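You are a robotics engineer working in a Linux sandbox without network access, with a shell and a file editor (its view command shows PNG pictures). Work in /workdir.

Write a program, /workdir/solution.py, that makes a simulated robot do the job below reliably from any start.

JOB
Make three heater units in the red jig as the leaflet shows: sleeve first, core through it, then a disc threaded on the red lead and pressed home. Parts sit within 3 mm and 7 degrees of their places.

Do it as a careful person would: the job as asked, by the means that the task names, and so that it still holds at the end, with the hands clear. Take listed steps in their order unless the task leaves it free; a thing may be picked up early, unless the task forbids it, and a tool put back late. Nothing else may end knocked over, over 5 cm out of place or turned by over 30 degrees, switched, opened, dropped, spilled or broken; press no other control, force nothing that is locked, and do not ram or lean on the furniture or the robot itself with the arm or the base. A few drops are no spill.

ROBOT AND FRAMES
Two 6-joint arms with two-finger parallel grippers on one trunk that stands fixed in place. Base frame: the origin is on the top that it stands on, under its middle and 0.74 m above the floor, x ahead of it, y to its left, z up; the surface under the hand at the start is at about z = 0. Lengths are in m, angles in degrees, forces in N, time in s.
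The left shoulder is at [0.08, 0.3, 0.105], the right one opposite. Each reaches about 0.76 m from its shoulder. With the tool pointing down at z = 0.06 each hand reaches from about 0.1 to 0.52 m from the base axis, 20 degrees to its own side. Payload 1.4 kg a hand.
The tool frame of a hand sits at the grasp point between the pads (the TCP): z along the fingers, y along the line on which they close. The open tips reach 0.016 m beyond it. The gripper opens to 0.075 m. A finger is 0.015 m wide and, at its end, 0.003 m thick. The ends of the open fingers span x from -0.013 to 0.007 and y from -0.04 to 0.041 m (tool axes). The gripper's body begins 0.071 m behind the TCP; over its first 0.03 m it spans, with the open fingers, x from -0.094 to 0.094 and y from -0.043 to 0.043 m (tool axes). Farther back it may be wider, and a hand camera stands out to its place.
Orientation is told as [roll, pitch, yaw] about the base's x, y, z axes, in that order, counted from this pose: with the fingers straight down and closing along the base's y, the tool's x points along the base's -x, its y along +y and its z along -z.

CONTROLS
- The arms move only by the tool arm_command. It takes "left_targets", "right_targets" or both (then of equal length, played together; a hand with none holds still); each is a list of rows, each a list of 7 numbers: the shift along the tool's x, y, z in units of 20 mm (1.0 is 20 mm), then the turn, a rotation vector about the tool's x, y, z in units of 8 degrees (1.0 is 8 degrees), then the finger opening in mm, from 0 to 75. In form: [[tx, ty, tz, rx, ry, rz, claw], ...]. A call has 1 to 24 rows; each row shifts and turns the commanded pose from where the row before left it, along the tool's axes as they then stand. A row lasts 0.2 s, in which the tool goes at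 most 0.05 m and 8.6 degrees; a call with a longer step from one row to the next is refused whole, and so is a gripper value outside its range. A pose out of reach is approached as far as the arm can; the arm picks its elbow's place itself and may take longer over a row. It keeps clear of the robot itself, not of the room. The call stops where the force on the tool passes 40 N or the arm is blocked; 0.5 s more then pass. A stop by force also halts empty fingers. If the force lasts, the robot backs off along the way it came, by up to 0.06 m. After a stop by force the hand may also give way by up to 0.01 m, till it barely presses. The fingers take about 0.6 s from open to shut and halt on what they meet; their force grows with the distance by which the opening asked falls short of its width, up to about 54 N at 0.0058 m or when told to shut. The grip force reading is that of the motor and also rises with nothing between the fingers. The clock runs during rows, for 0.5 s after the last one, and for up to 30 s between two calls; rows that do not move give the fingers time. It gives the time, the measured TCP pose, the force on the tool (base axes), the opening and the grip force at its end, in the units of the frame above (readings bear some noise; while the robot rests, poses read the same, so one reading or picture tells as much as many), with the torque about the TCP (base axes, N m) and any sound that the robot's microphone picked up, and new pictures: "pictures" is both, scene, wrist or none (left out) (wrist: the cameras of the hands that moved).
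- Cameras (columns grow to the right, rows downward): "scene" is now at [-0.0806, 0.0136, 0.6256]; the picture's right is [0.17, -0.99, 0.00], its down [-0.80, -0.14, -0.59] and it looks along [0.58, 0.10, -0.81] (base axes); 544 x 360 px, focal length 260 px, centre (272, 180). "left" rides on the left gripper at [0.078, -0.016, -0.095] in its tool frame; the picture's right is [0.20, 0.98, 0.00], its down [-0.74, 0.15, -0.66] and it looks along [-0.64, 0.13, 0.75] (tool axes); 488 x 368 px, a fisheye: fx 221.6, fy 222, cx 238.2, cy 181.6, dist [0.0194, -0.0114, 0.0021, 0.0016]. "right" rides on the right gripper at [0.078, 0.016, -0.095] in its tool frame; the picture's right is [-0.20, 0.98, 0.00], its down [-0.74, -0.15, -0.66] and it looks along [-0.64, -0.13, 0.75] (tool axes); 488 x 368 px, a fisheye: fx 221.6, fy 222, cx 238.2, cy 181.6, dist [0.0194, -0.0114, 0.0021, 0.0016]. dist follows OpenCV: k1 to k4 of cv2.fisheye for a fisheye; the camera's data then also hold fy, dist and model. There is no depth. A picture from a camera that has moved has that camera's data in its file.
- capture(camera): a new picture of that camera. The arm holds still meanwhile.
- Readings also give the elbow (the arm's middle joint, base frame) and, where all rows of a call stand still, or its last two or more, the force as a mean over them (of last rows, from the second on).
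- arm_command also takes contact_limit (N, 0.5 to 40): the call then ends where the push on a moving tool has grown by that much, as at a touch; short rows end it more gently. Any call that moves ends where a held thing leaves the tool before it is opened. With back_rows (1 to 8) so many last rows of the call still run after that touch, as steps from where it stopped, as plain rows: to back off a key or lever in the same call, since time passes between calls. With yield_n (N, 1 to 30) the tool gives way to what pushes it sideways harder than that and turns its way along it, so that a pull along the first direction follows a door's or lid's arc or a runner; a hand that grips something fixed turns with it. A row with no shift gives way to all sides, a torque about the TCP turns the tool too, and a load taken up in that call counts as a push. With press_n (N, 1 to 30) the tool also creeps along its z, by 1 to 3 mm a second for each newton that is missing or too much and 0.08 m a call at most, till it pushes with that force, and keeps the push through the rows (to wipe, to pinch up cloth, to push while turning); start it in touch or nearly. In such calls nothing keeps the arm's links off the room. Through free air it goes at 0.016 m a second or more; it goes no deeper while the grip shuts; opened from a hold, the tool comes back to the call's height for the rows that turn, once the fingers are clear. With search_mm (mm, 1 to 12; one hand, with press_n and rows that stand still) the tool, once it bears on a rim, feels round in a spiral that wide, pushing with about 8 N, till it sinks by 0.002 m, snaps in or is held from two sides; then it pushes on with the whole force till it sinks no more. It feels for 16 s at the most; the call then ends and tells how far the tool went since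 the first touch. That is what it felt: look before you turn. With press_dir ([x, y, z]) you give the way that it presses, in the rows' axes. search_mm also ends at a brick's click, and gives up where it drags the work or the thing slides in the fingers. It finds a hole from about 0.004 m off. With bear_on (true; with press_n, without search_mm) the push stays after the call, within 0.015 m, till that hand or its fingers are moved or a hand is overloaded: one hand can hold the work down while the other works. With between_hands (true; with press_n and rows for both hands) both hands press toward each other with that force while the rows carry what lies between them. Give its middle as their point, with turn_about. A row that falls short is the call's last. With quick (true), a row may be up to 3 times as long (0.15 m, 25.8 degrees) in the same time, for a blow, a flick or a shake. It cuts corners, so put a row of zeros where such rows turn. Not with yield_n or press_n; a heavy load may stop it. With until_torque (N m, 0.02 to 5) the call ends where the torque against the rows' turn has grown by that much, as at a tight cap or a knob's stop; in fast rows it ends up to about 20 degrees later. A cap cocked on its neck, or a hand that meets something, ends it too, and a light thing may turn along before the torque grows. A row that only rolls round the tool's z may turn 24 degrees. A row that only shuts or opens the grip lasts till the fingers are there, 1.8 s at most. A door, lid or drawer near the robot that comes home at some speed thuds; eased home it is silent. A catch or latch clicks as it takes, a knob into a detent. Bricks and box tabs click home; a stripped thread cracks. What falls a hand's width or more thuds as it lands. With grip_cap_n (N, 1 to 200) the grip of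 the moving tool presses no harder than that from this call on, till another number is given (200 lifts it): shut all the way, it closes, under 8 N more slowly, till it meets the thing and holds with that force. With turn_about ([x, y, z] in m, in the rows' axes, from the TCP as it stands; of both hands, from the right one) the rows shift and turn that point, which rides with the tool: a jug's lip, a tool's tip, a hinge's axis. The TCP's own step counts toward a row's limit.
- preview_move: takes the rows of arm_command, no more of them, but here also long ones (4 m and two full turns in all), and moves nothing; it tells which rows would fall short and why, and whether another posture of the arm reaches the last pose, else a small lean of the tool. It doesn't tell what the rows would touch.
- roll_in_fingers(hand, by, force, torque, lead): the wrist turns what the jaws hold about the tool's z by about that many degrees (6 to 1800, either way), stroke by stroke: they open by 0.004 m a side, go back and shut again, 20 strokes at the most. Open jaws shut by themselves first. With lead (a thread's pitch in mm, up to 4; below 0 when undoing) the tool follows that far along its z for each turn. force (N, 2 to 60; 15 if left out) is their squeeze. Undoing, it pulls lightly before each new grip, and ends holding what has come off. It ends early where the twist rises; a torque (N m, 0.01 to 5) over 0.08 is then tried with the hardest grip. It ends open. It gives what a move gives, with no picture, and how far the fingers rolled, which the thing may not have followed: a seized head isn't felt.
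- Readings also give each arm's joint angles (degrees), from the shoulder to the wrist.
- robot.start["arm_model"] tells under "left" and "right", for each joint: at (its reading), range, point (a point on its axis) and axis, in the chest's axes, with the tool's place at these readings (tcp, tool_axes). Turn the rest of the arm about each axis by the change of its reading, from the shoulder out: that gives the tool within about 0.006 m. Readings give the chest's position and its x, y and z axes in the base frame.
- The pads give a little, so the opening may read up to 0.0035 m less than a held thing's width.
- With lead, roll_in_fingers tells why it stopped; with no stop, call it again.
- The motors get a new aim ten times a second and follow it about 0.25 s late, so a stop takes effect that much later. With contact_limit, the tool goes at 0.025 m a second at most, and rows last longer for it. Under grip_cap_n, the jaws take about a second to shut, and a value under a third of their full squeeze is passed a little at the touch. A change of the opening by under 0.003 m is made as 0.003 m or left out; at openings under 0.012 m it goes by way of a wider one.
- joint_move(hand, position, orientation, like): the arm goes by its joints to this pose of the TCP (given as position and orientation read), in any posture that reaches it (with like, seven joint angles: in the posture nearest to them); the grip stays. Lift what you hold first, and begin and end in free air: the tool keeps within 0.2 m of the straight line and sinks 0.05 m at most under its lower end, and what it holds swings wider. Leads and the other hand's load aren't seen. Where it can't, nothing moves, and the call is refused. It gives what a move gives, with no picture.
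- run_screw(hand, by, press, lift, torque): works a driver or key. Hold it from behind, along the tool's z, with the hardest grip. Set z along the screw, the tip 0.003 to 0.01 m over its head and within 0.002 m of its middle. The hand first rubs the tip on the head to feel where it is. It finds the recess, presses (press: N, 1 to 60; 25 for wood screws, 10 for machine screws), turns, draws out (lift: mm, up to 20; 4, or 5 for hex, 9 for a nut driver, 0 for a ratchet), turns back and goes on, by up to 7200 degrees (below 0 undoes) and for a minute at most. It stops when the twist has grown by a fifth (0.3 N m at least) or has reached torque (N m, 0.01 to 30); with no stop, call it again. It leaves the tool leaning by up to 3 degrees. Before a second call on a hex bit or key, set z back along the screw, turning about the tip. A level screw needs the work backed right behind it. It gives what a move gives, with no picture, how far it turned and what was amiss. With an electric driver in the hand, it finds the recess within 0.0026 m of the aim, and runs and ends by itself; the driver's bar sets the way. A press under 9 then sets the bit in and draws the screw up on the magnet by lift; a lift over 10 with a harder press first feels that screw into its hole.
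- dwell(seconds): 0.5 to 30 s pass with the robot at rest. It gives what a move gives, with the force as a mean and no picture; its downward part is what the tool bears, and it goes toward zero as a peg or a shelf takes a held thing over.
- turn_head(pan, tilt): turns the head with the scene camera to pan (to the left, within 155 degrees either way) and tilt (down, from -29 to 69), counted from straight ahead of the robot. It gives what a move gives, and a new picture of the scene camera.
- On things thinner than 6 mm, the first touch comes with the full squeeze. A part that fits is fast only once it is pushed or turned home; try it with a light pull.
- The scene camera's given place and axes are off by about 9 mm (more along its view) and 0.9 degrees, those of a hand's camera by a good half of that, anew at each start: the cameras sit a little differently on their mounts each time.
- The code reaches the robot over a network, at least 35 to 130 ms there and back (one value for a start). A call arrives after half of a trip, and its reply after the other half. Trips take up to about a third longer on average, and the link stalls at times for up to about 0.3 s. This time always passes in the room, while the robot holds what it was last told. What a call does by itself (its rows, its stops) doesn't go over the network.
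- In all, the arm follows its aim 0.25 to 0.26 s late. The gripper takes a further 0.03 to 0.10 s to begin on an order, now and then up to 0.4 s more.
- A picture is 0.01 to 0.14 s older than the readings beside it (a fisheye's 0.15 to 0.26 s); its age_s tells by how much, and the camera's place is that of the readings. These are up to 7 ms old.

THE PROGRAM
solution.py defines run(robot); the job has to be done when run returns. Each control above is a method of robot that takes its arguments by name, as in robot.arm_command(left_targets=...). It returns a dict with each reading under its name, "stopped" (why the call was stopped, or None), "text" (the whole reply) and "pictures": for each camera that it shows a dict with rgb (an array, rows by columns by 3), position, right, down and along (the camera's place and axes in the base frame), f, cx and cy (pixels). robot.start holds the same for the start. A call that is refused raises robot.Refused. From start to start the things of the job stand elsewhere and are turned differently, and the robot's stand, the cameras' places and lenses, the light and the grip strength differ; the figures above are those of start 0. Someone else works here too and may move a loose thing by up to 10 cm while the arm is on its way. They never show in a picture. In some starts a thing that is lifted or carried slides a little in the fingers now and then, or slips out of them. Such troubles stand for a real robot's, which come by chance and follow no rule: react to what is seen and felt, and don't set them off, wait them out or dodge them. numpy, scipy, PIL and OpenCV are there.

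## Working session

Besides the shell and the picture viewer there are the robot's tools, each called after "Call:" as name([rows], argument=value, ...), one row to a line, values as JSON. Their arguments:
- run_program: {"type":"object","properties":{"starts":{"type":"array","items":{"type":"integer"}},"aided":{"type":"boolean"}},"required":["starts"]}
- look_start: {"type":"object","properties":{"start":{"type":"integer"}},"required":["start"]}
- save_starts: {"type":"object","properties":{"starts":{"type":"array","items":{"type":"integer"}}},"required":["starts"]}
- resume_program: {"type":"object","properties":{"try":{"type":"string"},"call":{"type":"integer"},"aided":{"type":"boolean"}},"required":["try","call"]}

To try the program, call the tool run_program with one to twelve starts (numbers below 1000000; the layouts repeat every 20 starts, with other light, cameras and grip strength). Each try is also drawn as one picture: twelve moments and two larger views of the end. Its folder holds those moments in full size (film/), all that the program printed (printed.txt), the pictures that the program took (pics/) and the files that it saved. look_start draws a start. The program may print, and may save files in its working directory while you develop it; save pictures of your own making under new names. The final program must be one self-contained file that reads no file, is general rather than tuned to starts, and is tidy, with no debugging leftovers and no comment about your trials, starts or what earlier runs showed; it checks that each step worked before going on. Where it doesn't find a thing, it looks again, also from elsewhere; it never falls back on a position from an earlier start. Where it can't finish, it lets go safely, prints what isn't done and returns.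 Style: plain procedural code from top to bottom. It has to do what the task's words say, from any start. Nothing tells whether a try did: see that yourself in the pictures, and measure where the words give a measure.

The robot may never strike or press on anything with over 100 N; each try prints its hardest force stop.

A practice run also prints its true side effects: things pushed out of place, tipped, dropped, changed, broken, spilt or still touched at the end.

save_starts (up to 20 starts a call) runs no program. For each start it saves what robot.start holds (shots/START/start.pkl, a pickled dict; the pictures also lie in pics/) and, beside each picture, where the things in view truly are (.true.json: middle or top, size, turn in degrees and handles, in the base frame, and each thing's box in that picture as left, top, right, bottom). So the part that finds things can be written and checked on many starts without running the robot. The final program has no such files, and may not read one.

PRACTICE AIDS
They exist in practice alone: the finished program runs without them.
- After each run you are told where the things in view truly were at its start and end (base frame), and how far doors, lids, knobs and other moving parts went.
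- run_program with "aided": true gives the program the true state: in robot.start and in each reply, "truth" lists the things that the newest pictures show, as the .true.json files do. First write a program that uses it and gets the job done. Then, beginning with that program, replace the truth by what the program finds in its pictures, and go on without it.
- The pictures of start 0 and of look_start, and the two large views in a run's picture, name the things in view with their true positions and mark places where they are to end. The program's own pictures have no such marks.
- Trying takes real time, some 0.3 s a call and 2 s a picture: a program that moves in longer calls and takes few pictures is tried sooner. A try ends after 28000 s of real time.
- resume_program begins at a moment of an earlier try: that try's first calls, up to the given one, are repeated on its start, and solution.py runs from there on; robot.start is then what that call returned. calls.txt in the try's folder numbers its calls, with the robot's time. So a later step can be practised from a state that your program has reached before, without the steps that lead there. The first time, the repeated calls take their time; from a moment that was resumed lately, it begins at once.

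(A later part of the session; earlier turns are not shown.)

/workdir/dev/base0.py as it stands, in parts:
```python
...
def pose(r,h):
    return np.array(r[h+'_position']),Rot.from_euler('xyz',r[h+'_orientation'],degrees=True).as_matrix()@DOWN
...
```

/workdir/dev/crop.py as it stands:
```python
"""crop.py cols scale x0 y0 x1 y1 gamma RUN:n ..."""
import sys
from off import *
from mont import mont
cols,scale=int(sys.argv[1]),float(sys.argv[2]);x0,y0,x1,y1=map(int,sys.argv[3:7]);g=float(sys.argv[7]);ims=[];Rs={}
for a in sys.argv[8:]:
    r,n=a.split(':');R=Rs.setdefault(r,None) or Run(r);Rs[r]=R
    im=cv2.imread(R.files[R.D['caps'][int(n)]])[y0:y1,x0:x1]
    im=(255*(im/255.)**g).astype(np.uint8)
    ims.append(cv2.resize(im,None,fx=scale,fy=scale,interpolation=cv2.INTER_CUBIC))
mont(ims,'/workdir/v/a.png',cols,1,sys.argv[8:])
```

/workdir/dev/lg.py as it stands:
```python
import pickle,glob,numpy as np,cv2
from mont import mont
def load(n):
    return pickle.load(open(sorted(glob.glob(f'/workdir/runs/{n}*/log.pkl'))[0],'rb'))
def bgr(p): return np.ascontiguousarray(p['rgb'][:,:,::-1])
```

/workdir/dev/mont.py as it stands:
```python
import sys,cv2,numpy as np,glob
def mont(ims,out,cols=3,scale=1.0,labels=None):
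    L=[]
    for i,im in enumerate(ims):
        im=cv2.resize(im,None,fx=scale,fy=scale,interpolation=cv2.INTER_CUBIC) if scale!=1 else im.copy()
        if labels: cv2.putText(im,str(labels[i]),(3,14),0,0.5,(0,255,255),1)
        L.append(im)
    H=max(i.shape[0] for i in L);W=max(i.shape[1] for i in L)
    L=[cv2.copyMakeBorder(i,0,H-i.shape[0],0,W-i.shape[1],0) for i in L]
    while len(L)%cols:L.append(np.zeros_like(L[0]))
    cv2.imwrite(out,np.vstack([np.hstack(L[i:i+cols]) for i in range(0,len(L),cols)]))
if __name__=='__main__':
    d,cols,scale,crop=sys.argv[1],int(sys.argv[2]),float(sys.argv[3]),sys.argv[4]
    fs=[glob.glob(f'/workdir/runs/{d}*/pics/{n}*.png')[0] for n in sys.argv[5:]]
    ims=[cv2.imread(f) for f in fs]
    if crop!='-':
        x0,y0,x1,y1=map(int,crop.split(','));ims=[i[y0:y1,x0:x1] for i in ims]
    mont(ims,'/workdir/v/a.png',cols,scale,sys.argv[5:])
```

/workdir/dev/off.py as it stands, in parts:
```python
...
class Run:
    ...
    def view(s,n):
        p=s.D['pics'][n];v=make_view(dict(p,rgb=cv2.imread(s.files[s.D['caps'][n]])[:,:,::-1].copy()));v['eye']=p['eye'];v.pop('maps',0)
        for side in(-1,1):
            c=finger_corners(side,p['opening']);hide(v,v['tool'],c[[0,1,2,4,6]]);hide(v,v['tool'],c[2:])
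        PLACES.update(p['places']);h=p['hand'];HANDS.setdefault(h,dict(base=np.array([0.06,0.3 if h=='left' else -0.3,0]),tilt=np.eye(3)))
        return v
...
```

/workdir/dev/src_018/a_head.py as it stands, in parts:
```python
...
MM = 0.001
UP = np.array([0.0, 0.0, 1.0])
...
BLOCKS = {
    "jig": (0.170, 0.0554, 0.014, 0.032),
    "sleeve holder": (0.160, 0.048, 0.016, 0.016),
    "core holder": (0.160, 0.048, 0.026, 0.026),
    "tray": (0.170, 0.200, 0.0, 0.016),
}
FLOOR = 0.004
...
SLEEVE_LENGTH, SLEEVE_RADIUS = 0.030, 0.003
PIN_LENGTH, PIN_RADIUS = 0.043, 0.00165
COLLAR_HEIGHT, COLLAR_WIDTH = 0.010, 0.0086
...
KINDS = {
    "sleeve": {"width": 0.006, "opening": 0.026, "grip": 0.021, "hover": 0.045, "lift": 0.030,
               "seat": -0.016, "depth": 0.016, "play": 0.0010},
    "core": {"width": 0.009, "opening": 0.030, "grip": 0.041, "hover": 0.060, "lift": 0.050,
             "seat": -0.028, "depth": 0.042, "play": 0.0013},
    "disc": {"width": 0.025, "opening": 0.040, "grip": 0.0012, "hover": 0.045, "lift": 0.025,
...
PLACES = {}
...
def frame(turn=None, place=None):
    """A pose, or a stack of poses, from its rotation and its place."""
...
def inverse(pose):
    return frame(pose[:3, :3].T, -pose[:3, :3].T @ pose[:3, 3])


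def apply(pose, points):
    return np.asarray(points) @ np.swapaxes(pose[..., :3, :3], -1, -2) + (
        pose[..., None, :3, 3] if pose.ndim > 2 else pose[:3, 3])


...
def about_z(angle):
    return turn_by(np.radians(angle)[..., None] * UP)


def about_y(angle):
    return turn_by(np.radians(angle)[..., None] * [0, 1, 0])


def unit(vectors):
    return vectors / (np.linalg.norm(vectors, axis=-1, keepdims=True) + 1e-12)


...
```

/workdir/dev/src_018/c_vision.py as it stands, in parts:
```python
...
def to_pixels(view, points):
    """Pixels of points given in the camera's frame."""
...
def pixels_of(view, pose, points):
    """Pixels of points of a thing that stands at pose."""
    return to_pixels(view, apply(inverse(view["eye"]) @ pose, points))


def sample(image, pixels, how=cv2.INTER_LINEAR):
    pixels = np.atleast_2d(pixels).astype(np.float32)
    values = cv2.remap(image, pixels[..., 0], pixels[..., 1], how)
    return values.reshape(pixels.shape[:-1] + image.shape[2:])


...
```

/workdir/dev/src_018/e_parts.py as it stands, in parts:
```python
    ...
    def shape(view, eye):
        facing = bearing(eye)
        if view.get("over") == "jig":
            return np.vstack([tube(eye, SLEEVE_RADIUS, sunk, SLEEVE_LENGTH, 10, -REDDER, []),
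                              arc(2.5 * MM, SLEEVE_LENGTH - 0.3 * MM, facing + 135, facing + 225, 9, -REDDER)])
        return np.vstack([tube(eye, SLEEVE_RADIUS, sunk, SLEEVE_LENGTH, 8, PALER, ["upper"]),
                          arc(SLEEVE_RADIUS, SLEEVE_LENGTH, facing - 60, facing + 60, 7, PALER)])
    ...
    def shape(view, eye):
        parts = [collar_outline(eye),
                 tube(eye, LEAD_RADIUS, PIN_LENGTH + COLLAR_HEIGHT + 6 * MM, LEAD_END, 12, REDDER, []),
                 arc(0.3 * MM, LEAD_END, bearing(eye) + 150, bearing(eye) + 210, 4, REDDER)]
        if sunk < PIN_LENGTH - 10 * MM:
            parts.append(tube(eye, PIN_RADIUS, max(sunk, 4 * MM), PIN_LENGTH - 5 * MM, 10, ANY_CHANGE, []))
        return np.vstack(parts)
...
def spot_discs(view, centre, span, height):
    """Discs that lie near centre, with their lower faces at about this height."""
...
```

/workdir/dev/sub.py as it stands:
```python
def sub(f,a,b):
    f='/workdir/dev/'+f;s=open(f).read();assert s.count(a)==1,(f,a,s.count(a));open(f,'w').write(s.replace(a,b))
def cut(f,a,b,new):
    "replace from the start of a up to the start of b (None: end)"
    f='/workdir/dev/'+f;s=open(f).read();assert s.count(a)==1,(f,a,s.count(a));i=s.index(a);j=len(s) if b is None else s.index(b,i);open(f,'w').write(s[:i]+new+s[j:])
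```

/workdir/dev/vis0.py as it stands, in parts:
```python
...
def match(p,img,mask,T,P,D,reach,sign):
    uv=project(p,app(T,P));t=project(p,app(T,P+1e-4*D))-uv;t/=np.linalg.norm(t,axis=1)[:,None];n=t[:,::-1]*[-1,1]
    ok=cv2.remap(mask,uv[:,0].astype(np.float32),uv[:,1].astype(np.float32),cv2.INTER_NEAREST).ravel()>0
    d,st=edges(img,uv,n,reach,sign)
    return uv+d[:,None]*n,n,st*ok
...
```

Call:
run_program(starts=[0,1,2,3,25,9,35,18], aided=true)

```text
start 0: the program ran to its end; ended at 351 s after 266 calls; force stops 0; side effects: none; picture: runs/019_start0/film.png
truly, at the start (base frame, m): large sleeve middle [0.334, -0.19, 0.019], turned -123.0 degrees; large core middle [0.476, -0.094, 0.047], turned -120.0 degrees; large sleeve middle [0.306, -0.234, 0.019], turned -123.0 degrees; large core middle [0.454, -0.141, 0.047], turned -111.0 degrees; large sleeve middle [0.278, -0.278, 0.019], turned -123.0 degrees; large core middle [0.435, -0.189, 0.047], turned -102.0 degrees; large disc middle [0.296, 0.24, 0.008], turned -66.0 degrees; large disc middle [0.356, 0.204, 0.008], turned -66.0 degrees; large disc middle [0.385, 0.27, 0.008], turned -66.0 degrees; shallow disc tray middle [0.348, 0.234, 0.008], turned -64.0 degrees; sleeve holder middle [0.306, -0.234, 0.008], turned -123.0 degrees; core holder middle [0.455, -0.142, 0.013], turned -113.0 degrees; small carton middle [0.697, 0.4, 0.05], turned -86.0 degrees; leaflet middle [0.64, -0.07, 0.133], turned -95.0 degrees; small carton middle [0.707, -0.42, 0.04], turned -93.0 degrees
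truly, at the end (base frame, m): large sleeve middle [0.278, -0.176, 0.003], turned -106.0 degrees; large core middle [0.317, -0.079, 0.056], turned -82.0 degrees; large sleeve middle [0.331, -0.043, 0.047], turned -92.0 degrees; large core middle [0.394, -0.129, 0.015], turned -117.0 degrees; large sleeve middle [0.302, 0.042, 0.034], turned -69.0 degrees; large core middle [0.399, -0.137, 0.005], turned -169.0 degrees; large disc middle [0.296, 0.24, 0.008], turned -66.0 degrees; sleeve holder middle [0.306, -0.235, 0.008], turned -123.0 degrees; shallow disc tray middle [0.348, 0.234, 0.008], turned -64.0 degrees; core holder middle [0.454, -0.144, 0.013], turned -113.0 degrees; small carton middle [0.697, 0.4, 0.05], turned -86.0 degrees; small carton middle [0.707, -0.42, 0.04], turned -93.0 degrees
calls 212 time 351.0 cpu 27

start 1: the program ran to its end; ended at 380 s after 295 calls; force stops 0; side effects: none; picture: runs/019_start1/film.png
truly, at the start (base frame, m): large core middle [0.49, -0.063, 0.047], turned -87.0 degrees; large core middle [0.497, -0.114, 0.047], turned -78.0 degrees; large core middle [0.508, -0.165, 0.047], turned -69.0 degrees; large disc middle [0.28, 0.314, 0.008], turned -72.0 degrees; large disc middle [0.335, 0.271, 0.008], turned -72.0 degrees; large disc middle [0.371, 0.333, 0.008], turned -72.0 degrees; shallow disc tray middle [0.331, 0.301, 0.008], turned -70.0 degrees; core holder middle [0.498, -0.115, 0.013], turned -80.0 degrees; sleeve holder middle [0.2, -0.155, 0.008], turned -87.0 degrees; leaflet middle [0.662, 0.119, 0.133], turned -87.0 degrees; small carton middle [0.707, -0.32, 0.04], turned -93.0 degrees; small carton middle [0.697, 0.5, 0.05], turned -86.0 degrees
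truly, at the end (base frame, m): large core middle [0.488, -0.065, 0.046], turned -80.0 degrees; large core middle [0.4, -0.025, 0.005], turned -114.0 degrees; large core middle [0.423, -0.022, 0.005], turned 78.0 degrees; large disc middle [0.325, 0.024, 0.036], turned -93.0 degrees; large disc middle [0.337, 0.268, 0.008], turned -72.0 degrees; large disc middle [0.334, 0.115, 0.036], turned -91.0 degrees; shallow disc tray middle [0.331, 0.301, 0.008], turned -70.0 degrees; sleeve holder middle [0.201, -0.157, 0.008], turned -87.0 degrees; core holder middle [0.498, -0.115, 0.013], turned -80.0 degrees; small carton middle [0.697, 0.5, 0.05], turned -86.0 degrees; yellow tray middle [0.277, -0.835, 0.013], turned -90.0 degrees; small carton middle [0.707, -0.32, 0.04], turned -93.0 degrees
calls 238 time 380.4 cpu 27

start 2: the program ran to its end; ended at 389 s after 296 calls; force stops 0; side effects: none; picture: runs/019_start2/film.png
truly, at the start (base frame, m): large sleeve middle [0.368, -0.18, 0.019], turned -121.0 degrees; large core middle [0.48, -0.168, 0.047], turned -99.0 degrees; large sleeve middle [0.341, -0.225, 0.019], turned -121.0 degrees; large sleeve middle [0.315, -0.269, 0.019], turned -121.0 degrees; large core middle [0.477, -0.272, 0.047], turned -81.0 degrees; large disc middle [0.243, 0.231, 0.008], turned -86.0 degrees; large disc middle [0.287, 0.176, 0.008], turned -86.0 degrees; large disc middle [0.336, 0.228, 0.008], turned -86.0 degrees; sleeve holder middle [0.341, -0.225, 0.008], turned -121.0 degrees; core holder middle [0.478, -0.22, 0.013], turned -92.0 degrees; shallow disc tray middle [0.29, 0.207, 0.008], turned -84.0 degrees; small carton middle [0.697, 0.4, 0.05], turned -86.0 degrees; small carton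 middle [0.707, -0.42, 0.04], turned -93.0 degrees; leaflet middle [0.669, -0.062, 0.133], turned -87.0 degrees
truly, at the end (base frame, m): large sleeve middle [0.339, -0.076, 0.034], turned -88.0 degrees; large sleeve middle [0.333, -0.094, 0.047], turned -105.0 degrees; large core middle [0.478, -0.221, 0.047], turned -92.0 degrees; large sleeve middle [0.304, -0.25, 0.019], turned -144.0 degrees; large core middle [0.439, -0.122, 0.005], turned 103.0 degrees; large disc middle [0.26, 0.162, 0.008], turned -98.0 degrees; large disc middle [0.291, 0.15, 0.008], turned -83.0 degrees; sleeve holder middle [0.341, -0.226, 0.008], turned -121.0 degrees; shallow disc tray middle [0.29, 0.207, 0.008], turned -84.0 degrees; core holder middle [0.478, -0.221, 0.013], turned -92.0 degrees; small carton middle [0.697, 0.4, 0.05], turned -86.0 degrees; small carton middle [0.707, -0.42, 0.04], turned -93.0 degrees
calls 239 time 388.9 cpu 26

start 3: the program ran to its end; ended at 308 s after 218 calls; force stops 0; side effects: none; picture: runs/019_start3/film.png
truly, at the start (base frame, m): large core middle [0.375, 0.111, 0.047], turned -122.0 degrees; large core middle [0.351, 0.065, 0.047], turned -113.0 degrees; large core middle [0.331, 0.017, 0.047], turned -104.0 degrees; large disc middle [0.236, 0.41, 0.008], turned -117.0 degrees; large disc middle [0.244, 0.34, 0.008], turned -117.0 degrees; large disc middle [0.314, 0.359, 0.008], turned -117.0 degrees; shallow disc tray middle [0.263, 0.365, 0.008], turned -115.0 degrees; leaflet middle [0.531, 0.153, 0.133], turned -89.0 degrees; small carton middle [0.557, -0.22, 0.04], turned -93.0 degrees; core holder middle [0.352, 0.064, 0.013], turned -115.0 degrees; small carton middle [0.547, 0.6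, 0.05], turned -86.0 degrees; sleeve holder middle [0.098, -0.108, 0.008], turned -86.0 degrees
truly, at the end (base frame, m): large core middle [0.337, 0.153, 0.005], turned -110.0 degrees; large core middle [0.243, 0.129, 0.005], turned -124.0 degrees; large core middle [0.243, 0.152, 0.005], turned 16.0 degrees; large disc middle [0.236, 0.41, 0.008], turned -117.0 degrees; large disc middle [0.244, 0.34, 0.008], turned -117.0 degrees; large disc middle [0.28, 0.31, 0.008], turned -117.0 degrees; shallow disc tray middle [0.263, 0.365, 0.008], turned -115.0 degrees; small carton middle [0.557, -0.22, 0.04], turned -93.0 degrees; yellow tray middle [0.127, -0.735, 0.013], turned -90.0 degrees; small carton middle [0.547, 0.6, 0.05], turned -86.0 degrees; sleeve holder middle [0.098, -0.108, 0.008], turned -86.0 degrees
calls 166 time 308.4 cpu 25

start 25: the program ran to its end; ended at 437 s after 299 calls; force stops 0; side effects: none; picture: runs/019_start25/film.png
truly, at the start (base frame, m): large core middle [0.365, 0.132, 0.047], turned -107.0 degrees; large core middle [0.354, 0.081, 0.047], turned -98.0 degrees; large core middle [0.347, 0.029, 0.047], turned -89.0 degrees; leaflet middle [0.52, 0.219, 0.133], turned -89.0 degrees; small carton middle [0.557, -0.17, 0.04], turned -93.0 degrees; core holder middle [0.355, 0.08, 0.013], turned -100.0 degrees; shallow disc tray middle [0.102, 0.504, 0.008], turned -91.0 degrees; small carton middle [0.547, 0.65, 0.05], turned -86.0 degrees; sleeve holder middle [0.103, 0.012, 0.008], turned -102.0 degrees
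truly, at the end (base frame, m): large core middle [0.109, 0.205, 0.005], turned 91.0 degrees; large core middle [0.124, 0.247, 0.005], turned 92.0 degrees; large disc middle [0.07, 0.501, 0.008], turned -96.0 degrees; shallow disc tray middle [0.102, 0.504, 0.008], turned -91.0 degrees; yellow tray middle [0.127, -0.685, 0.013], turned -90.0 degrees; small carton middle [0.557, -0.17, 0.04], turned -93.0 degrees; small carton middle [0.547, 0.65, 0.05], turned -86.0 degrees; packet middle [0.177, -0.835, 0.015], turned -76.0 degrees
calls 243 time 436.6 cpu 27

start 9: the program ran to its end; ended at 390 s after 308 calls; force stops 0; side effects: none; picture: runs/019_start9/film.png
truly, at the start (base frame, m): large core middle [0.419, 0.019, 0.047], turned -101.0 degrees; large core middle [0.413, -0.032, 0.047], turned -92.0 degrees; large core middle [0.411, -0.084, 0.047], turned -83.0 degrees; large disc middle [0.2, 0.373, 0.008], turned -73.0 degrees; large disc middle [0.255, 0.329, 0.008], turned -73.0 degrees; large disc middle [0.292, 0.39, 0.008], turned -73.0 degrees; shallow disc tray middle [0.252, 0.359, 0.008], turned -71.0 degrees; leaflet middle [0.651, 0.209, 0.133], turned -89.0 degrees; core holder middle [0.414, -0.033, 0.013], turned -94.0 degrees; small carton middle [0.707, -0.22, 0.04], turned -93.0 degrees; sleeve holder middle [0.21, -0.051, 0.008], turned -120.0 degrees; small carton middle [0.697, 0.6, 0.05], turned -86.0 degrees
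truly, at the end (base frame, m): large sleeve middle [0.287, 0.13, 0.015], turned -104.0 degrees; large core middle [0.39, 0.167, 0.005], turned 107.0 degrees; large core middle [0.415, -0.033, 0.047], turned -49.0 degrees; large core middle [0.374, 0.007, 0.005], turned -74.0 degrees; large disc middle [0.239, 0.355, 0.008], turned -86.0 degrees; large disc middle [0.254, 0.328, 0.008], turned -74.0 degrees; large disc middle [0.305, 0.305, 0.01], turned -86.0 degrees; shallow disc tray middle [0.252, 0.359, 0.008], turned -71.0 degrees; yellow tray middle [0.277, -0.735, 0.013], turned -90.0 degrees; sleeve holder middle [0.21, -0.051, 0.008], turned -120.0 degrees; core holder middle [0.414, -0.033, 0.013], turned -94.0 degrees
calls 253 time 390.2 cpu 27

start 35: the program ran to its end; ended at 414 s after 305 calls; force stops 0; side effects: none; picture: runs/019_start35/film.png
truly, at the start (base frame, m): leaflet middle [0.482, 0.179, 0.133], turned -99.0 degrees; small carton middle [0.557, -0.17, 0.04], turned -93.0 degrees; core holder middle [0.25, 0.068, 0.013], turned -94.0 degrees; shallow disc tray middle [0.171, 0.529, 0.008], turned -64.0 degrees; small carton middle [0.547, 0.65, 0.05], turned -86.0 degrees; sleeve holder middle [0.107, -0.012, 0.008], turned -104.0 degrees
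truly, at the end (base frame, m): large core middle [0.119, 0.244, 0.005], turned -63.0 degrees; large core middle [0.135, 0.23, 0.005], turned -108.0 degrees; large core middle [0.2, 0.117, 0.005], turned -131.0 degrees; large disc middle [0.119, 0.539, 0.008], turned -66.0 degrees; large disc middle [0.177, 0.503, 0.008], turned -67.0 degrees; large disc middle [0.204, 0.537, 0.008], turned -65.0 degrees; shallow disc tray middle [0.171, 0.529, 0.008], turned -64.0 degrees; yellow tray middle [0.127, -0.685, 0.013], turned -90.0 degrees; small carton middle [0.557, -0.17, 0.04], turned -93.0 degrees; small carton middle [0.547, 0.65, 0.05], turned -86.0 degrees; packet middle [0.177, -0.835, 0.015], turned -76.0 degrees
calls 250 time 413.9 cpu 27

start 18: the program ran to its end; ended at 363 s after 291 calls; force stops 0; side effects: none; picture: runs/019_start18/film.png
truly, at the start (base frame, m): large core middle [0.52, -0.024, 0.047], turned -123.0 degrees; large core middle [0.496, -0.069, 0.047], turned -114.0 degrees; large core middle [0.475, -0.117, 0.047], turned -105.0 degrees; large disc middle [0.209, 0.463, 0.008], turned -75.0 degrees; large disc middle [0.263, 0.417, 0.008], turned -75.0 degrees; large disc middle [0.301, 0.477, 0.008], turned -75.0 degrees; shallow disc tray middle [0.26, 0.448, 0.008], turned -73.0 degrees; core holder middle [0.496, -0.07, 0.013], turned -116.0 degrees; small carton middle [0.707, -0.22, 0.04], turned -93.0 degrees; sleeve holder middle [0.213, -0.01, 0.008], turned -118.0 degrees
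truly, at the end (base frame, m): large sleeve middle [0.312, 0.179, 0.034], turned -152.0 degrees; large core middle [0.443, 0.153, 0.005], turned -148.0 degrees; large sleeve middle [0.269, -0.04, 0.003], turned -144.0 degrees; large core middle [0.448, -0.03, 0.005], turned 51.0 degrees; large core middle [0.433, -0.003, 0.007], turned -164.0 degrees; large disc middle [0.21, 0.465, 0.008], turned -75.0 degrees; large disc middle [0.264, 0.421, 0.008], turned -74.0 degrees; large disc middle [0.316, 0.334, 0.004], turned -98.0 degrees; shallow disc tray middle [0.26, 0.448, 0.008], turned -73.0 degrees; yellow tray middle [0.277, -0.735, 0.013], turned -90.0 degrees; leaflet middle [0.635, 0.268, 0.133], turned -81.0 degrees
calls 236 time 362.9 cpu 27
```

```bash
cd /workdir/dev; python3 - <<'P'
import pickle,glob,numpy as np
for d in sorted(glob.glob('/workdir/runs/019_*')):
    D=pickle.load(open(d+'/dbg.pkl','rb'))
    log=open(d+'/log.txt').read().split('\n')
    g=[int(l.split()[0]) for l in log if ' GRID ' in l]
    seen={}
    for n in g:
        for t in D['truth'].get(n,[]):
            if t['name'].startswith('large'): seen[(t['name'][6:],)+tuple(round(c*200) for c in t['centre'][:2])]=t
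    jig=D['pics'][g[-1]]['places']['jig'][:2,3]
    print(d[-7:],'jig',np.round(jig*1e3),g,sum(' DROP ' in l for l in log),'drops')
    print('   ','; '.join('%s %d %d z%d t%d'%(k[0],*(np.array(t['centre'])*1e3),t['tilt']) for k,t in sorted(seen.items())))
    print('   ',' '.join('%s'%l.split('<')[1].split('|')[0].replace('.0','') .replace(' ',',') for l in log if ' DROP ' in l))
P
grep -h "!!" /workdir/runs/019_*/log.txt | cut -c10-150 | sed 's/^ *//; s/stops so far: 0//' | sort | uniq -c | sort -rn | head
```

```text
_start0 jig [329. -13.] [185, 188, 191, 197, 202, 205, 210] 8 drops
    core 317 -79 z56 t19; core 394 -129 z15 t110; core 399 -137 z5 t90; disc 296 240 z8 t0; disc 334 119 z4 t0; sleeve 278 -176 z3 t90; sleeve 302 42 z34 t90; sleeve 331 -43 z47 t0
    325.5,40.6,99.8 326.1,-13.8,135.1 331.9,-171.9,171.3 407.1,-130.5,170.7 405.4,-91.5,170.4 326.7,-69.3,133.3 325.7,43,135.2 326.9,-11.7,135.2
_start1 jig [325.  77.] [208, 214, 217, 222, 227, 231, 236] 9 drops
    core 400 -25 z5 t94; core 423 -22 z5 t86; core 488 -65 z46 t4; disc 325 24 z36 t0; disc 334 115 z36 t0; disc 337 268 z8 t0; sleeve 229 -140 z15 t0; sleeve 248 -101 z3 t90; sleeve 268 -35 z15 t0
    248.7,-75.6,169.6 282.1,5.2,169.7 224.5,-67.4,171.1 413.2,-15.7,169.7 388.7,4.9,171.9 488.2,-59.4,168.2 328.7,217.4,169.1 325.7,93,169.3 322.1,23.2,143.8
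start18 jig [324. 175.] [210, 213, 216, 220, 225, 229, 234] 9 drops
    core 433 -3 z7 t99; core 443 153 z5 t90; core 448 -30 z5 t90; disc 210 465 z8 t0; disc 264 421 z8 t0; disc 316 334 z4 t0; sleeve 269 -40 z3 t90; sleeve 283 76 z15 t0; sleeve 312 179 z34 t90
    323,231.5,152.1 265.6,75.7,168.7 305.8,96.5,168.3 367.7,163.1,168 477.5,-66.5,167.6 439.8,-80.5,168.1 316.3,293.8,169 258.7,427.8,169.2 197,474.3,167.9
_start2 jig [327. -19.] [212, 215, 218, 224, 229, 232, 237] 9 drops
    core 357 -112 z5 t86; core 439 -122 z5 t90; core 478 -221 z47 t0; disc 260 162 z8 t0; disc 291 150 z8 t0; disc 378 124 z12 t62; sleeve 304 -250 z19 t90; sleeve 333 -94 z47 t0; sleeve 339 -76 z34 t90
    316.2,-211.9,170.3 324.5,-19.5,170.8 326.4,-75.5,101.5 399.2,-119,170.7 446.8,-179.7,167 341.8,-86.9,169 304.2,108.1,170.4 325.6,26.7,171.3 273.6,117.4,169.9
start25 jig [182. 249.] [219, 222, 225, 229, 233, 237, 241] 9 drops
    core 109 205 z5 t90; core 124 247 z5 t90; core 247 278 z5 t90; disc 70 501 z8 t0; disc 218 303 z4 t0; sleeve 110 328 z3 t90; sleeve 151 101 z15 t0; sleeve 191 240 z47 t0
    183,304.2,137.1 179.6,245,103 154.5,138,170.1 192.6,281.6,171.9 181.6,245,154.6 175.7,194.4,161.8 181.1,303.9,140.5 149.8,479.4,169.8 178.7,194.7,162.1
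_start3 jig [175. 182.] [139, 142, 145, 148, 154, 160, 164] 6 drops
    core 243 129 z5 t93; core 243 152 z5 t86; core 337 153 z5 t90; disc 236 410 z8 t0; disc 244 340 z8 t0; disc 280 310 z8 t0; sleeve 103 -149 z19 t90; sleeve 136 42 z15 t0; sleeve 143 -68 z3 t90
    110.9,-127.3,170 123.7,-17.9,170.4 148.5,69.5,171.8 231.2,154.9,169.4 219.4,150.5,169.1 299.5,121,168.4
start35 jig [175. 229.] [227, 230, 233, 237, 241, 244, 248] 9 drops
    core 119 244 z5 t86; core 135 230 z5 t93; core 200 117 z5 t90; disc 119 539 z8 t0; disc 177 503 z8 t0; disc 204 537 z8 t0; sleeve 124 39 z31 t0; sleeve 142 73 z15 t0; sleeve 206 140 z3 t90
    195.5,227.1,168.6 136.9,105.9,170.9 147.2,106.5,170.6 208.4,150.5,172.1 173.6,227.7,135.3 172.6,174.3,152.8 175.5,447.7,170 199.2,479,171.3 121,513.7,169.3
_start9 jig [327. 176.] [229, 232, 235, 238, 243, 246, 251] 9 drops
    core 374 7 z5 t90; core 390 167 z5 t90; core 415 -33 z47 t1; disc 239 355 z8 t0; disc 254 328 z8 t0; disc 305 305 z10 t8; sleeve 214 -44 z31 t0; sleeve 287 130 z15 t0; sleeve 376 86 z3 t90
    300.8,170.3,169.1 233.8,-1.2,168.6 326.2,122.7,105.1 343.8,176.8,169.8 408.7,-40.4,170 362.7,13.5,169.5 312.7,272,169.9 265.4,319.3,170.5 245.4,351.7,171.6
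     47 !! arm_command None heard: thud
      2 !! arm_command None heard: thud, thud
```

```bash
cd /workdir/dev; python3 crop.py 3 1.3 20 0 468 260 1 019_start0:185 019_start1:214 019_start18:213 019_start2:215 019_start25:219 019_start3:142 019_start35:230 019_start9:232 019_start2:218
```

```text
(no output)
```

View /workdir/v/a.png

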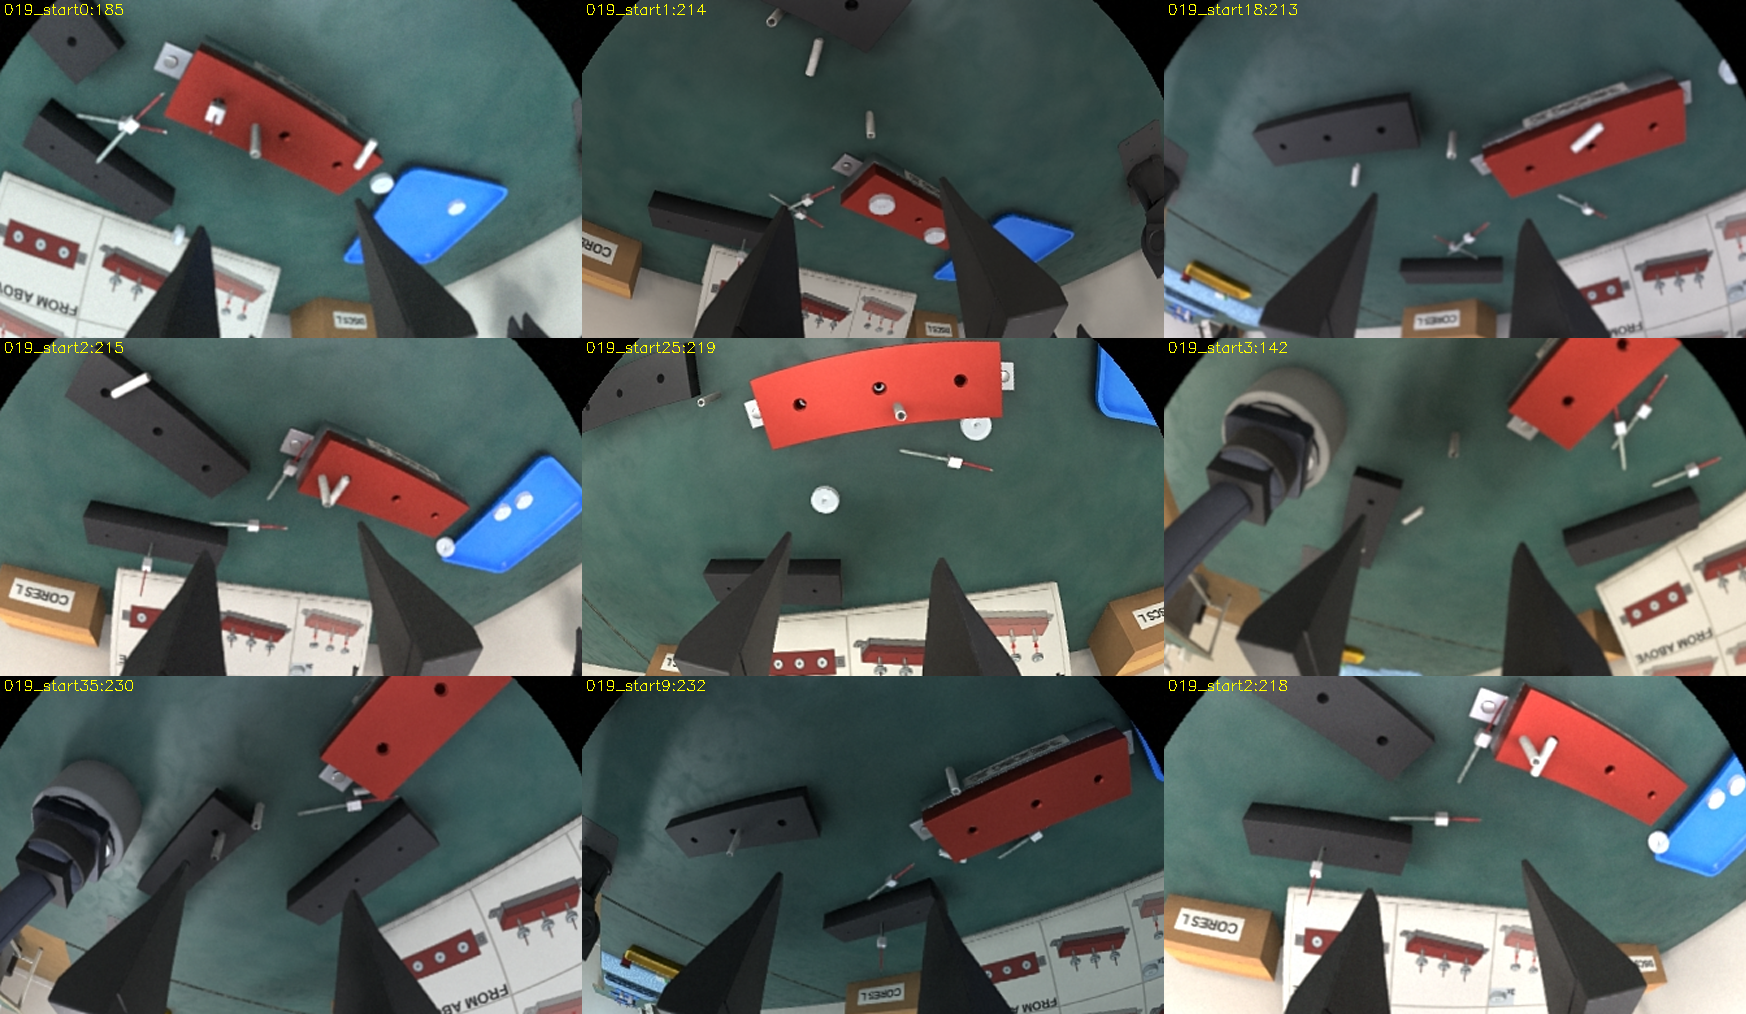

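```bash
cd /workdir/dev
python3 - <<'P'
from sub import *
s=open('src/e_parts.py').read().rstrip('\n')+'''


# ---------------------------------------------------------------- parts that have fallen

# Spots along a loose part that differ from their surroundings: the spot's distance from the part's middle,
# how far lengthwise and to both sides the surroundings lie, and whether it is paler (0) or redder (1).
MARKS = {
    "sleeve": [(at, 0, 5.5, 0) for at in range(-13, 14, 5)] + [(-13, -6, 1.5, 0), (13, 6, 1.5, 0)] * 2,
    "core": [(at, 0, 4.5, 0) for at in range(-43, -10, 8)] + [(at, 0, 3, 1) for at in range(12, 31, 6)]
    + [(-2.5, 0, 7.5, 0), (2.5, 0, 7.5, 0), (-2.5, -5, 3.5, 0), (2.5, 5, 3.5, 0)]}
MIDDLES = {"sleeve": SLEEVE_LENGTH / 2, "core": PIN_LENGTH + COLLAR_HEIGHT / 2, "disc": 0.0}


def outside(name, points):
    """How far these points lie beyond the block's edge, seen from above."""
    return (np.abs(apply(inverse(PLACES[name]), points))[..., :2] - np.array(BLOCKS[name][:2]) / 2).max(-1)


def ground(points):
    """The height of what a part at these points would rest on."""
    return np.max([(outside(name, points) < 0) * (FLOOR if name == "tray" else size[3])
                   for name, size in BLOCKS.items()], axis=0)


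def is_lying(pose):
    return abs(pose[2, 2]) < 0.5


def loose_pose(kind, places, yaw=None):
    """Poses of a part with its middle over these places: lying toward the bearing yaw, or else standing."""
    if yaw is None:
        return frame(np.tile(np.eye(3), places.shape[:-1] + (1, 1)), places)
    turn = about_z(yaw + 0 * places[..., 0]) @ about_y(90.0)
    return frame(turn, places + KINDS[kind]["width"] / 2 * UP - MIDDLES[kind] * turn[..., 2])


def middle_of(kind, pose):
    return pose[..., :3, 3] + MIDDLES[kind] * pose[..., :3, 2]


def loose_scores(view, kind, poses):
    """How much the picture looks like a loose sleeve or core at each of these poses (up to 1)."""
    if "tints" not in view:
        soft = cv2.GaussianBlur(view["image"], (0, 0), 0.7)
        view["tints"] = np.dstack([soft.min(-1), soft[..., 0] - soft[..., 1], view["clear"].astype(np.float32)])
    at, lengthwise, sideways, tint = np.array(MARKS[kind]).T[..., None]
    poses = (inverse(view["eye"]) @ poses)[:, None]
    middles, axes = middle_of(kind, poses), poses[..., :3, 2]
    side = unit(np.cross(axes, middles))
    spots, beyond = middles + MM * at * axes, MM * lengthwise * unit(np.cross(middles, side))
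    own, left, right = (sample(view["tints"], to_pixels(view, points)) for points in (
        spots, spots + beyond + MM * sideways * side, spots + beyond - MM * sideways * side))
    contrast = (own - np.maximum(left, right)) * own[..., 2:]
    contrast = np.where(tint[:, 0] > 0, contrast[..., 1], contrast[..., 0])
    return (contrast / (np.abs(contrast) + 10)).mean(axis=1)


def spot_loose(view, kind, centre, span, height=None):
    """The parts of this kind that lie or stand loose near centre, best first, each with a score."""
    if kind == "disc":
        levels = [height] if height is not None else [0.0, FLOOR, 0.016, 0.026, 0.032]
        return [(disc, 1.0) for level in levels for disc in spot_discs(view, centre, span + 0.03, level)
                if height is not None or abs(ground(disc[:3, 3]) - level) < MM]
    cell = np.clip(span / 30, 0.5 * MM, 1.5 * MM)
    places = centre * [1, 1, 0] + np.mgrid[-span:span:cell, -span:span:cell, 0:1].reshape(3, -1).T
    places[:, 2] = ground(places) if height is None else height
    pale = view["rgb"].min(-1)
    odd = (pale.astype(np.float32) - cv2.medianBlur(pale, 41)) * view["clear"]
    found = []
    for yaws in ([None], np.arange(0.0, 180.0, 5.0)) if kind == "sleeve" else [np.arange(0.0, 360.0, 2.5)]:
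        middles = middle_of(kind, loose_pose(kind, places, yaws[0]))
        likely = places[sample(odd, pixels_of(view, np.eye(4), middles)[:, None])[:, 0] > 6][:30000]
        scores = np.array([loose_scores(view, kind, loose_pose(kind, likely, yaw)) for yaw in yaws if len(likely)])
        while scores.size and scores.max() > 0.3:
            turn, at = np.unravel_index(scores.argmax(), scores.shape)
            found.append((loose_pose(kind, likely[at], yaws[turn]), scores.max()))
            scores[:, np.linalg.norm((likely - likely[at])[:, :2], axis=1) < 0.02] = 0
    return sorted(found, key=lambda match: -match[1])
'''
open('src/e_parts.py','w').write(s)
P
cat > t_loose.py <<'P'
from off import *
import sys
from multiprocessing import Pool
def one(r):
    R=Run(r);out=[]
    log=open(R.d+'/log.txt').read().split('\n')
    for n in [int(l.split()[0]) for l in log if ' GRID ' in l]:
        v=R.view(n);c=v['tool'][:3,3]+0.0
        for kind in KINDS:
            t0=time.time();f=spot_loose(v,kind,c,0.13);dt=time.time()-t0
            T=[t for t in R.D['truth'][n] if t['name']=='large '+kind]
            used=set()
            for p,s in f:
                m=middle_of(kind,p) if kind!='core' else apply(p,0.0425*UP)
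                d=[np.linalg.norm(m[:2]-t['centre'][:2]) for t in T];k=int(np.argmin(d)) if T else -1
                ok=T and d[k]<0.022 and (T[k]['tilt']>45)==is_lying(p) and k not in used
                if ok: used.add(k)
                out.append((r,n,kind,'lie' if is_lying(p) else 'up','hit' if ok else 'false',s,m,d[k] if T else 9,dt))
            for k,t in enumerate(T):
                if k not in used and np.abs(np.array(t['centre'])-c)[:2].max()<0.1: out.append((r,n,kind,'lie' if t['tilt']>45 else 'up','miss',0,np.array(t['centre']),t['tilt'],dt))
    return out
if __name__=='__main__':
    out=sum(Pool(4).map(one,[d.split('/')[-1] for d in sorted(glob.glob('/workdir/runs/019_*'))]),[])
    pickle.dump(out,open('/tmp/loose.pkl','wb'))
    for kind in KINDS:
        for st in('lie','up'):
            for w in('hit','false','miss'):
                s=sorted([o[5] for o in out if o[2:5]==(kind,st,w)],reverse=True)
                if s: print(kind,st,w,len(s),np.round(np.percentile(s,[0,10,25,50,75,90,100]),2))
    print('time',np.percentile([o[8] for o in out],[50,100]))
P
nproc; time python3 t_loose.py
```

```text
2
sleeve lie hit 27 [0.4  0.63 0.89 0.93 0.94 0.95 0.95]
sleeve lie false 911 [0.3  0.35 0.41 0.51 0.63 0.78 0.93]
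sleeve lie miss 1 [0. 0. 0. 0. 0. 0. 0.]
sleeve up hit 32 [0.39 0.59 0.73 0.81 0.87 0.9  0.93]
sleeve up false 367 [0.3  0.32 0.38 0.47 0.61 0.79 0.93]
sleeve up miss 1 [0. 0. 0. 0. 0. 0. 0.]
core lie hit 53 [0.42 0.49 0.64 0.78 0.84 0.86 0.9 ]
core lie false 541 [0.3  0.32 0.35 0.41 0.49 0.56 0.88]
core lie miss 5 [0. 0. 0. 0. 0. 0. 0.]
core up miss 7 [0. 0. 0. 0. 0. 0. 0.]
disc lie miss 1 [0. 0. 0. 0. 0. 0. 0.]
disc up hit 42 [1. 1. 1. 1. 1. 1. 1.]
disc up false 7 [1. 1. 1. 1. 1. 1. 1.]
disc up miss 1 [0. 0. 0. 0. 0. 0. 0.]
time [ 0.92 10.66]
real	1m56.733s
user	3m35.055s
sys	0m1.340s
```

```bash
cd /workdir/dev; cat > t_loose2.py <<'P'
from off import *
from mont import mont
import sys
out=pickle.load(open('/tmp/loose.pkl','rb'));Rs={};ims=[];labs=[]
def near_part(o):
    T=[t for t in Rs[o[0]].D['truth'][o[1]] if t['name'].startswith('large')]
    return any(np.linalg.norm(o[6][:2]-t['centre'][:2])<(0.045 if 'core' in t['name'] else 0.025) for t in T)
for o in out:
    if o[0] not in Rs: Rs[o[0]]=Run(o[0])
sel=[o for o in out if eval(sys.argv[1])]
sel.sort(key=lambda o:-o[5]);print(len(sel))
for o in sel[:int(sys.argv[2])]:
    v=Rs[o[0]].view(o[1]);c=pixels_of(v,np.eye(4),o[6][None])[0]
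    im=cv2.copyMakeBorder(v['rgb'][:,:,::-1],200,200,200,200,0);x,y=np.round(c).astype(int)+200
    im=cv2.resize(im[y-40:y+40,x-40:x+40],None,fx=2,fy=2,interpolation=cv2.INTER_CUBIC);cv2.circle(im,(81,81),2,(0,255,255),-1)
    ims.append(im);labs.append('%s %s %.2f'%(o[2][0],o[3],o[5]))
mont(ims,'/workdir/v/a.png',10,1,labs)
P
python3 t_loose2.py "(o[4]=='false' and not near_part(o) and o[5]>0.62) " 50; cp /workdir/v/a.png /workdir/v/b.png; python3 t_loose2.py "(o[4]=='miss' or o[4]=='hit' and o[5]<0.62)" 40
```

```text
157
37
```

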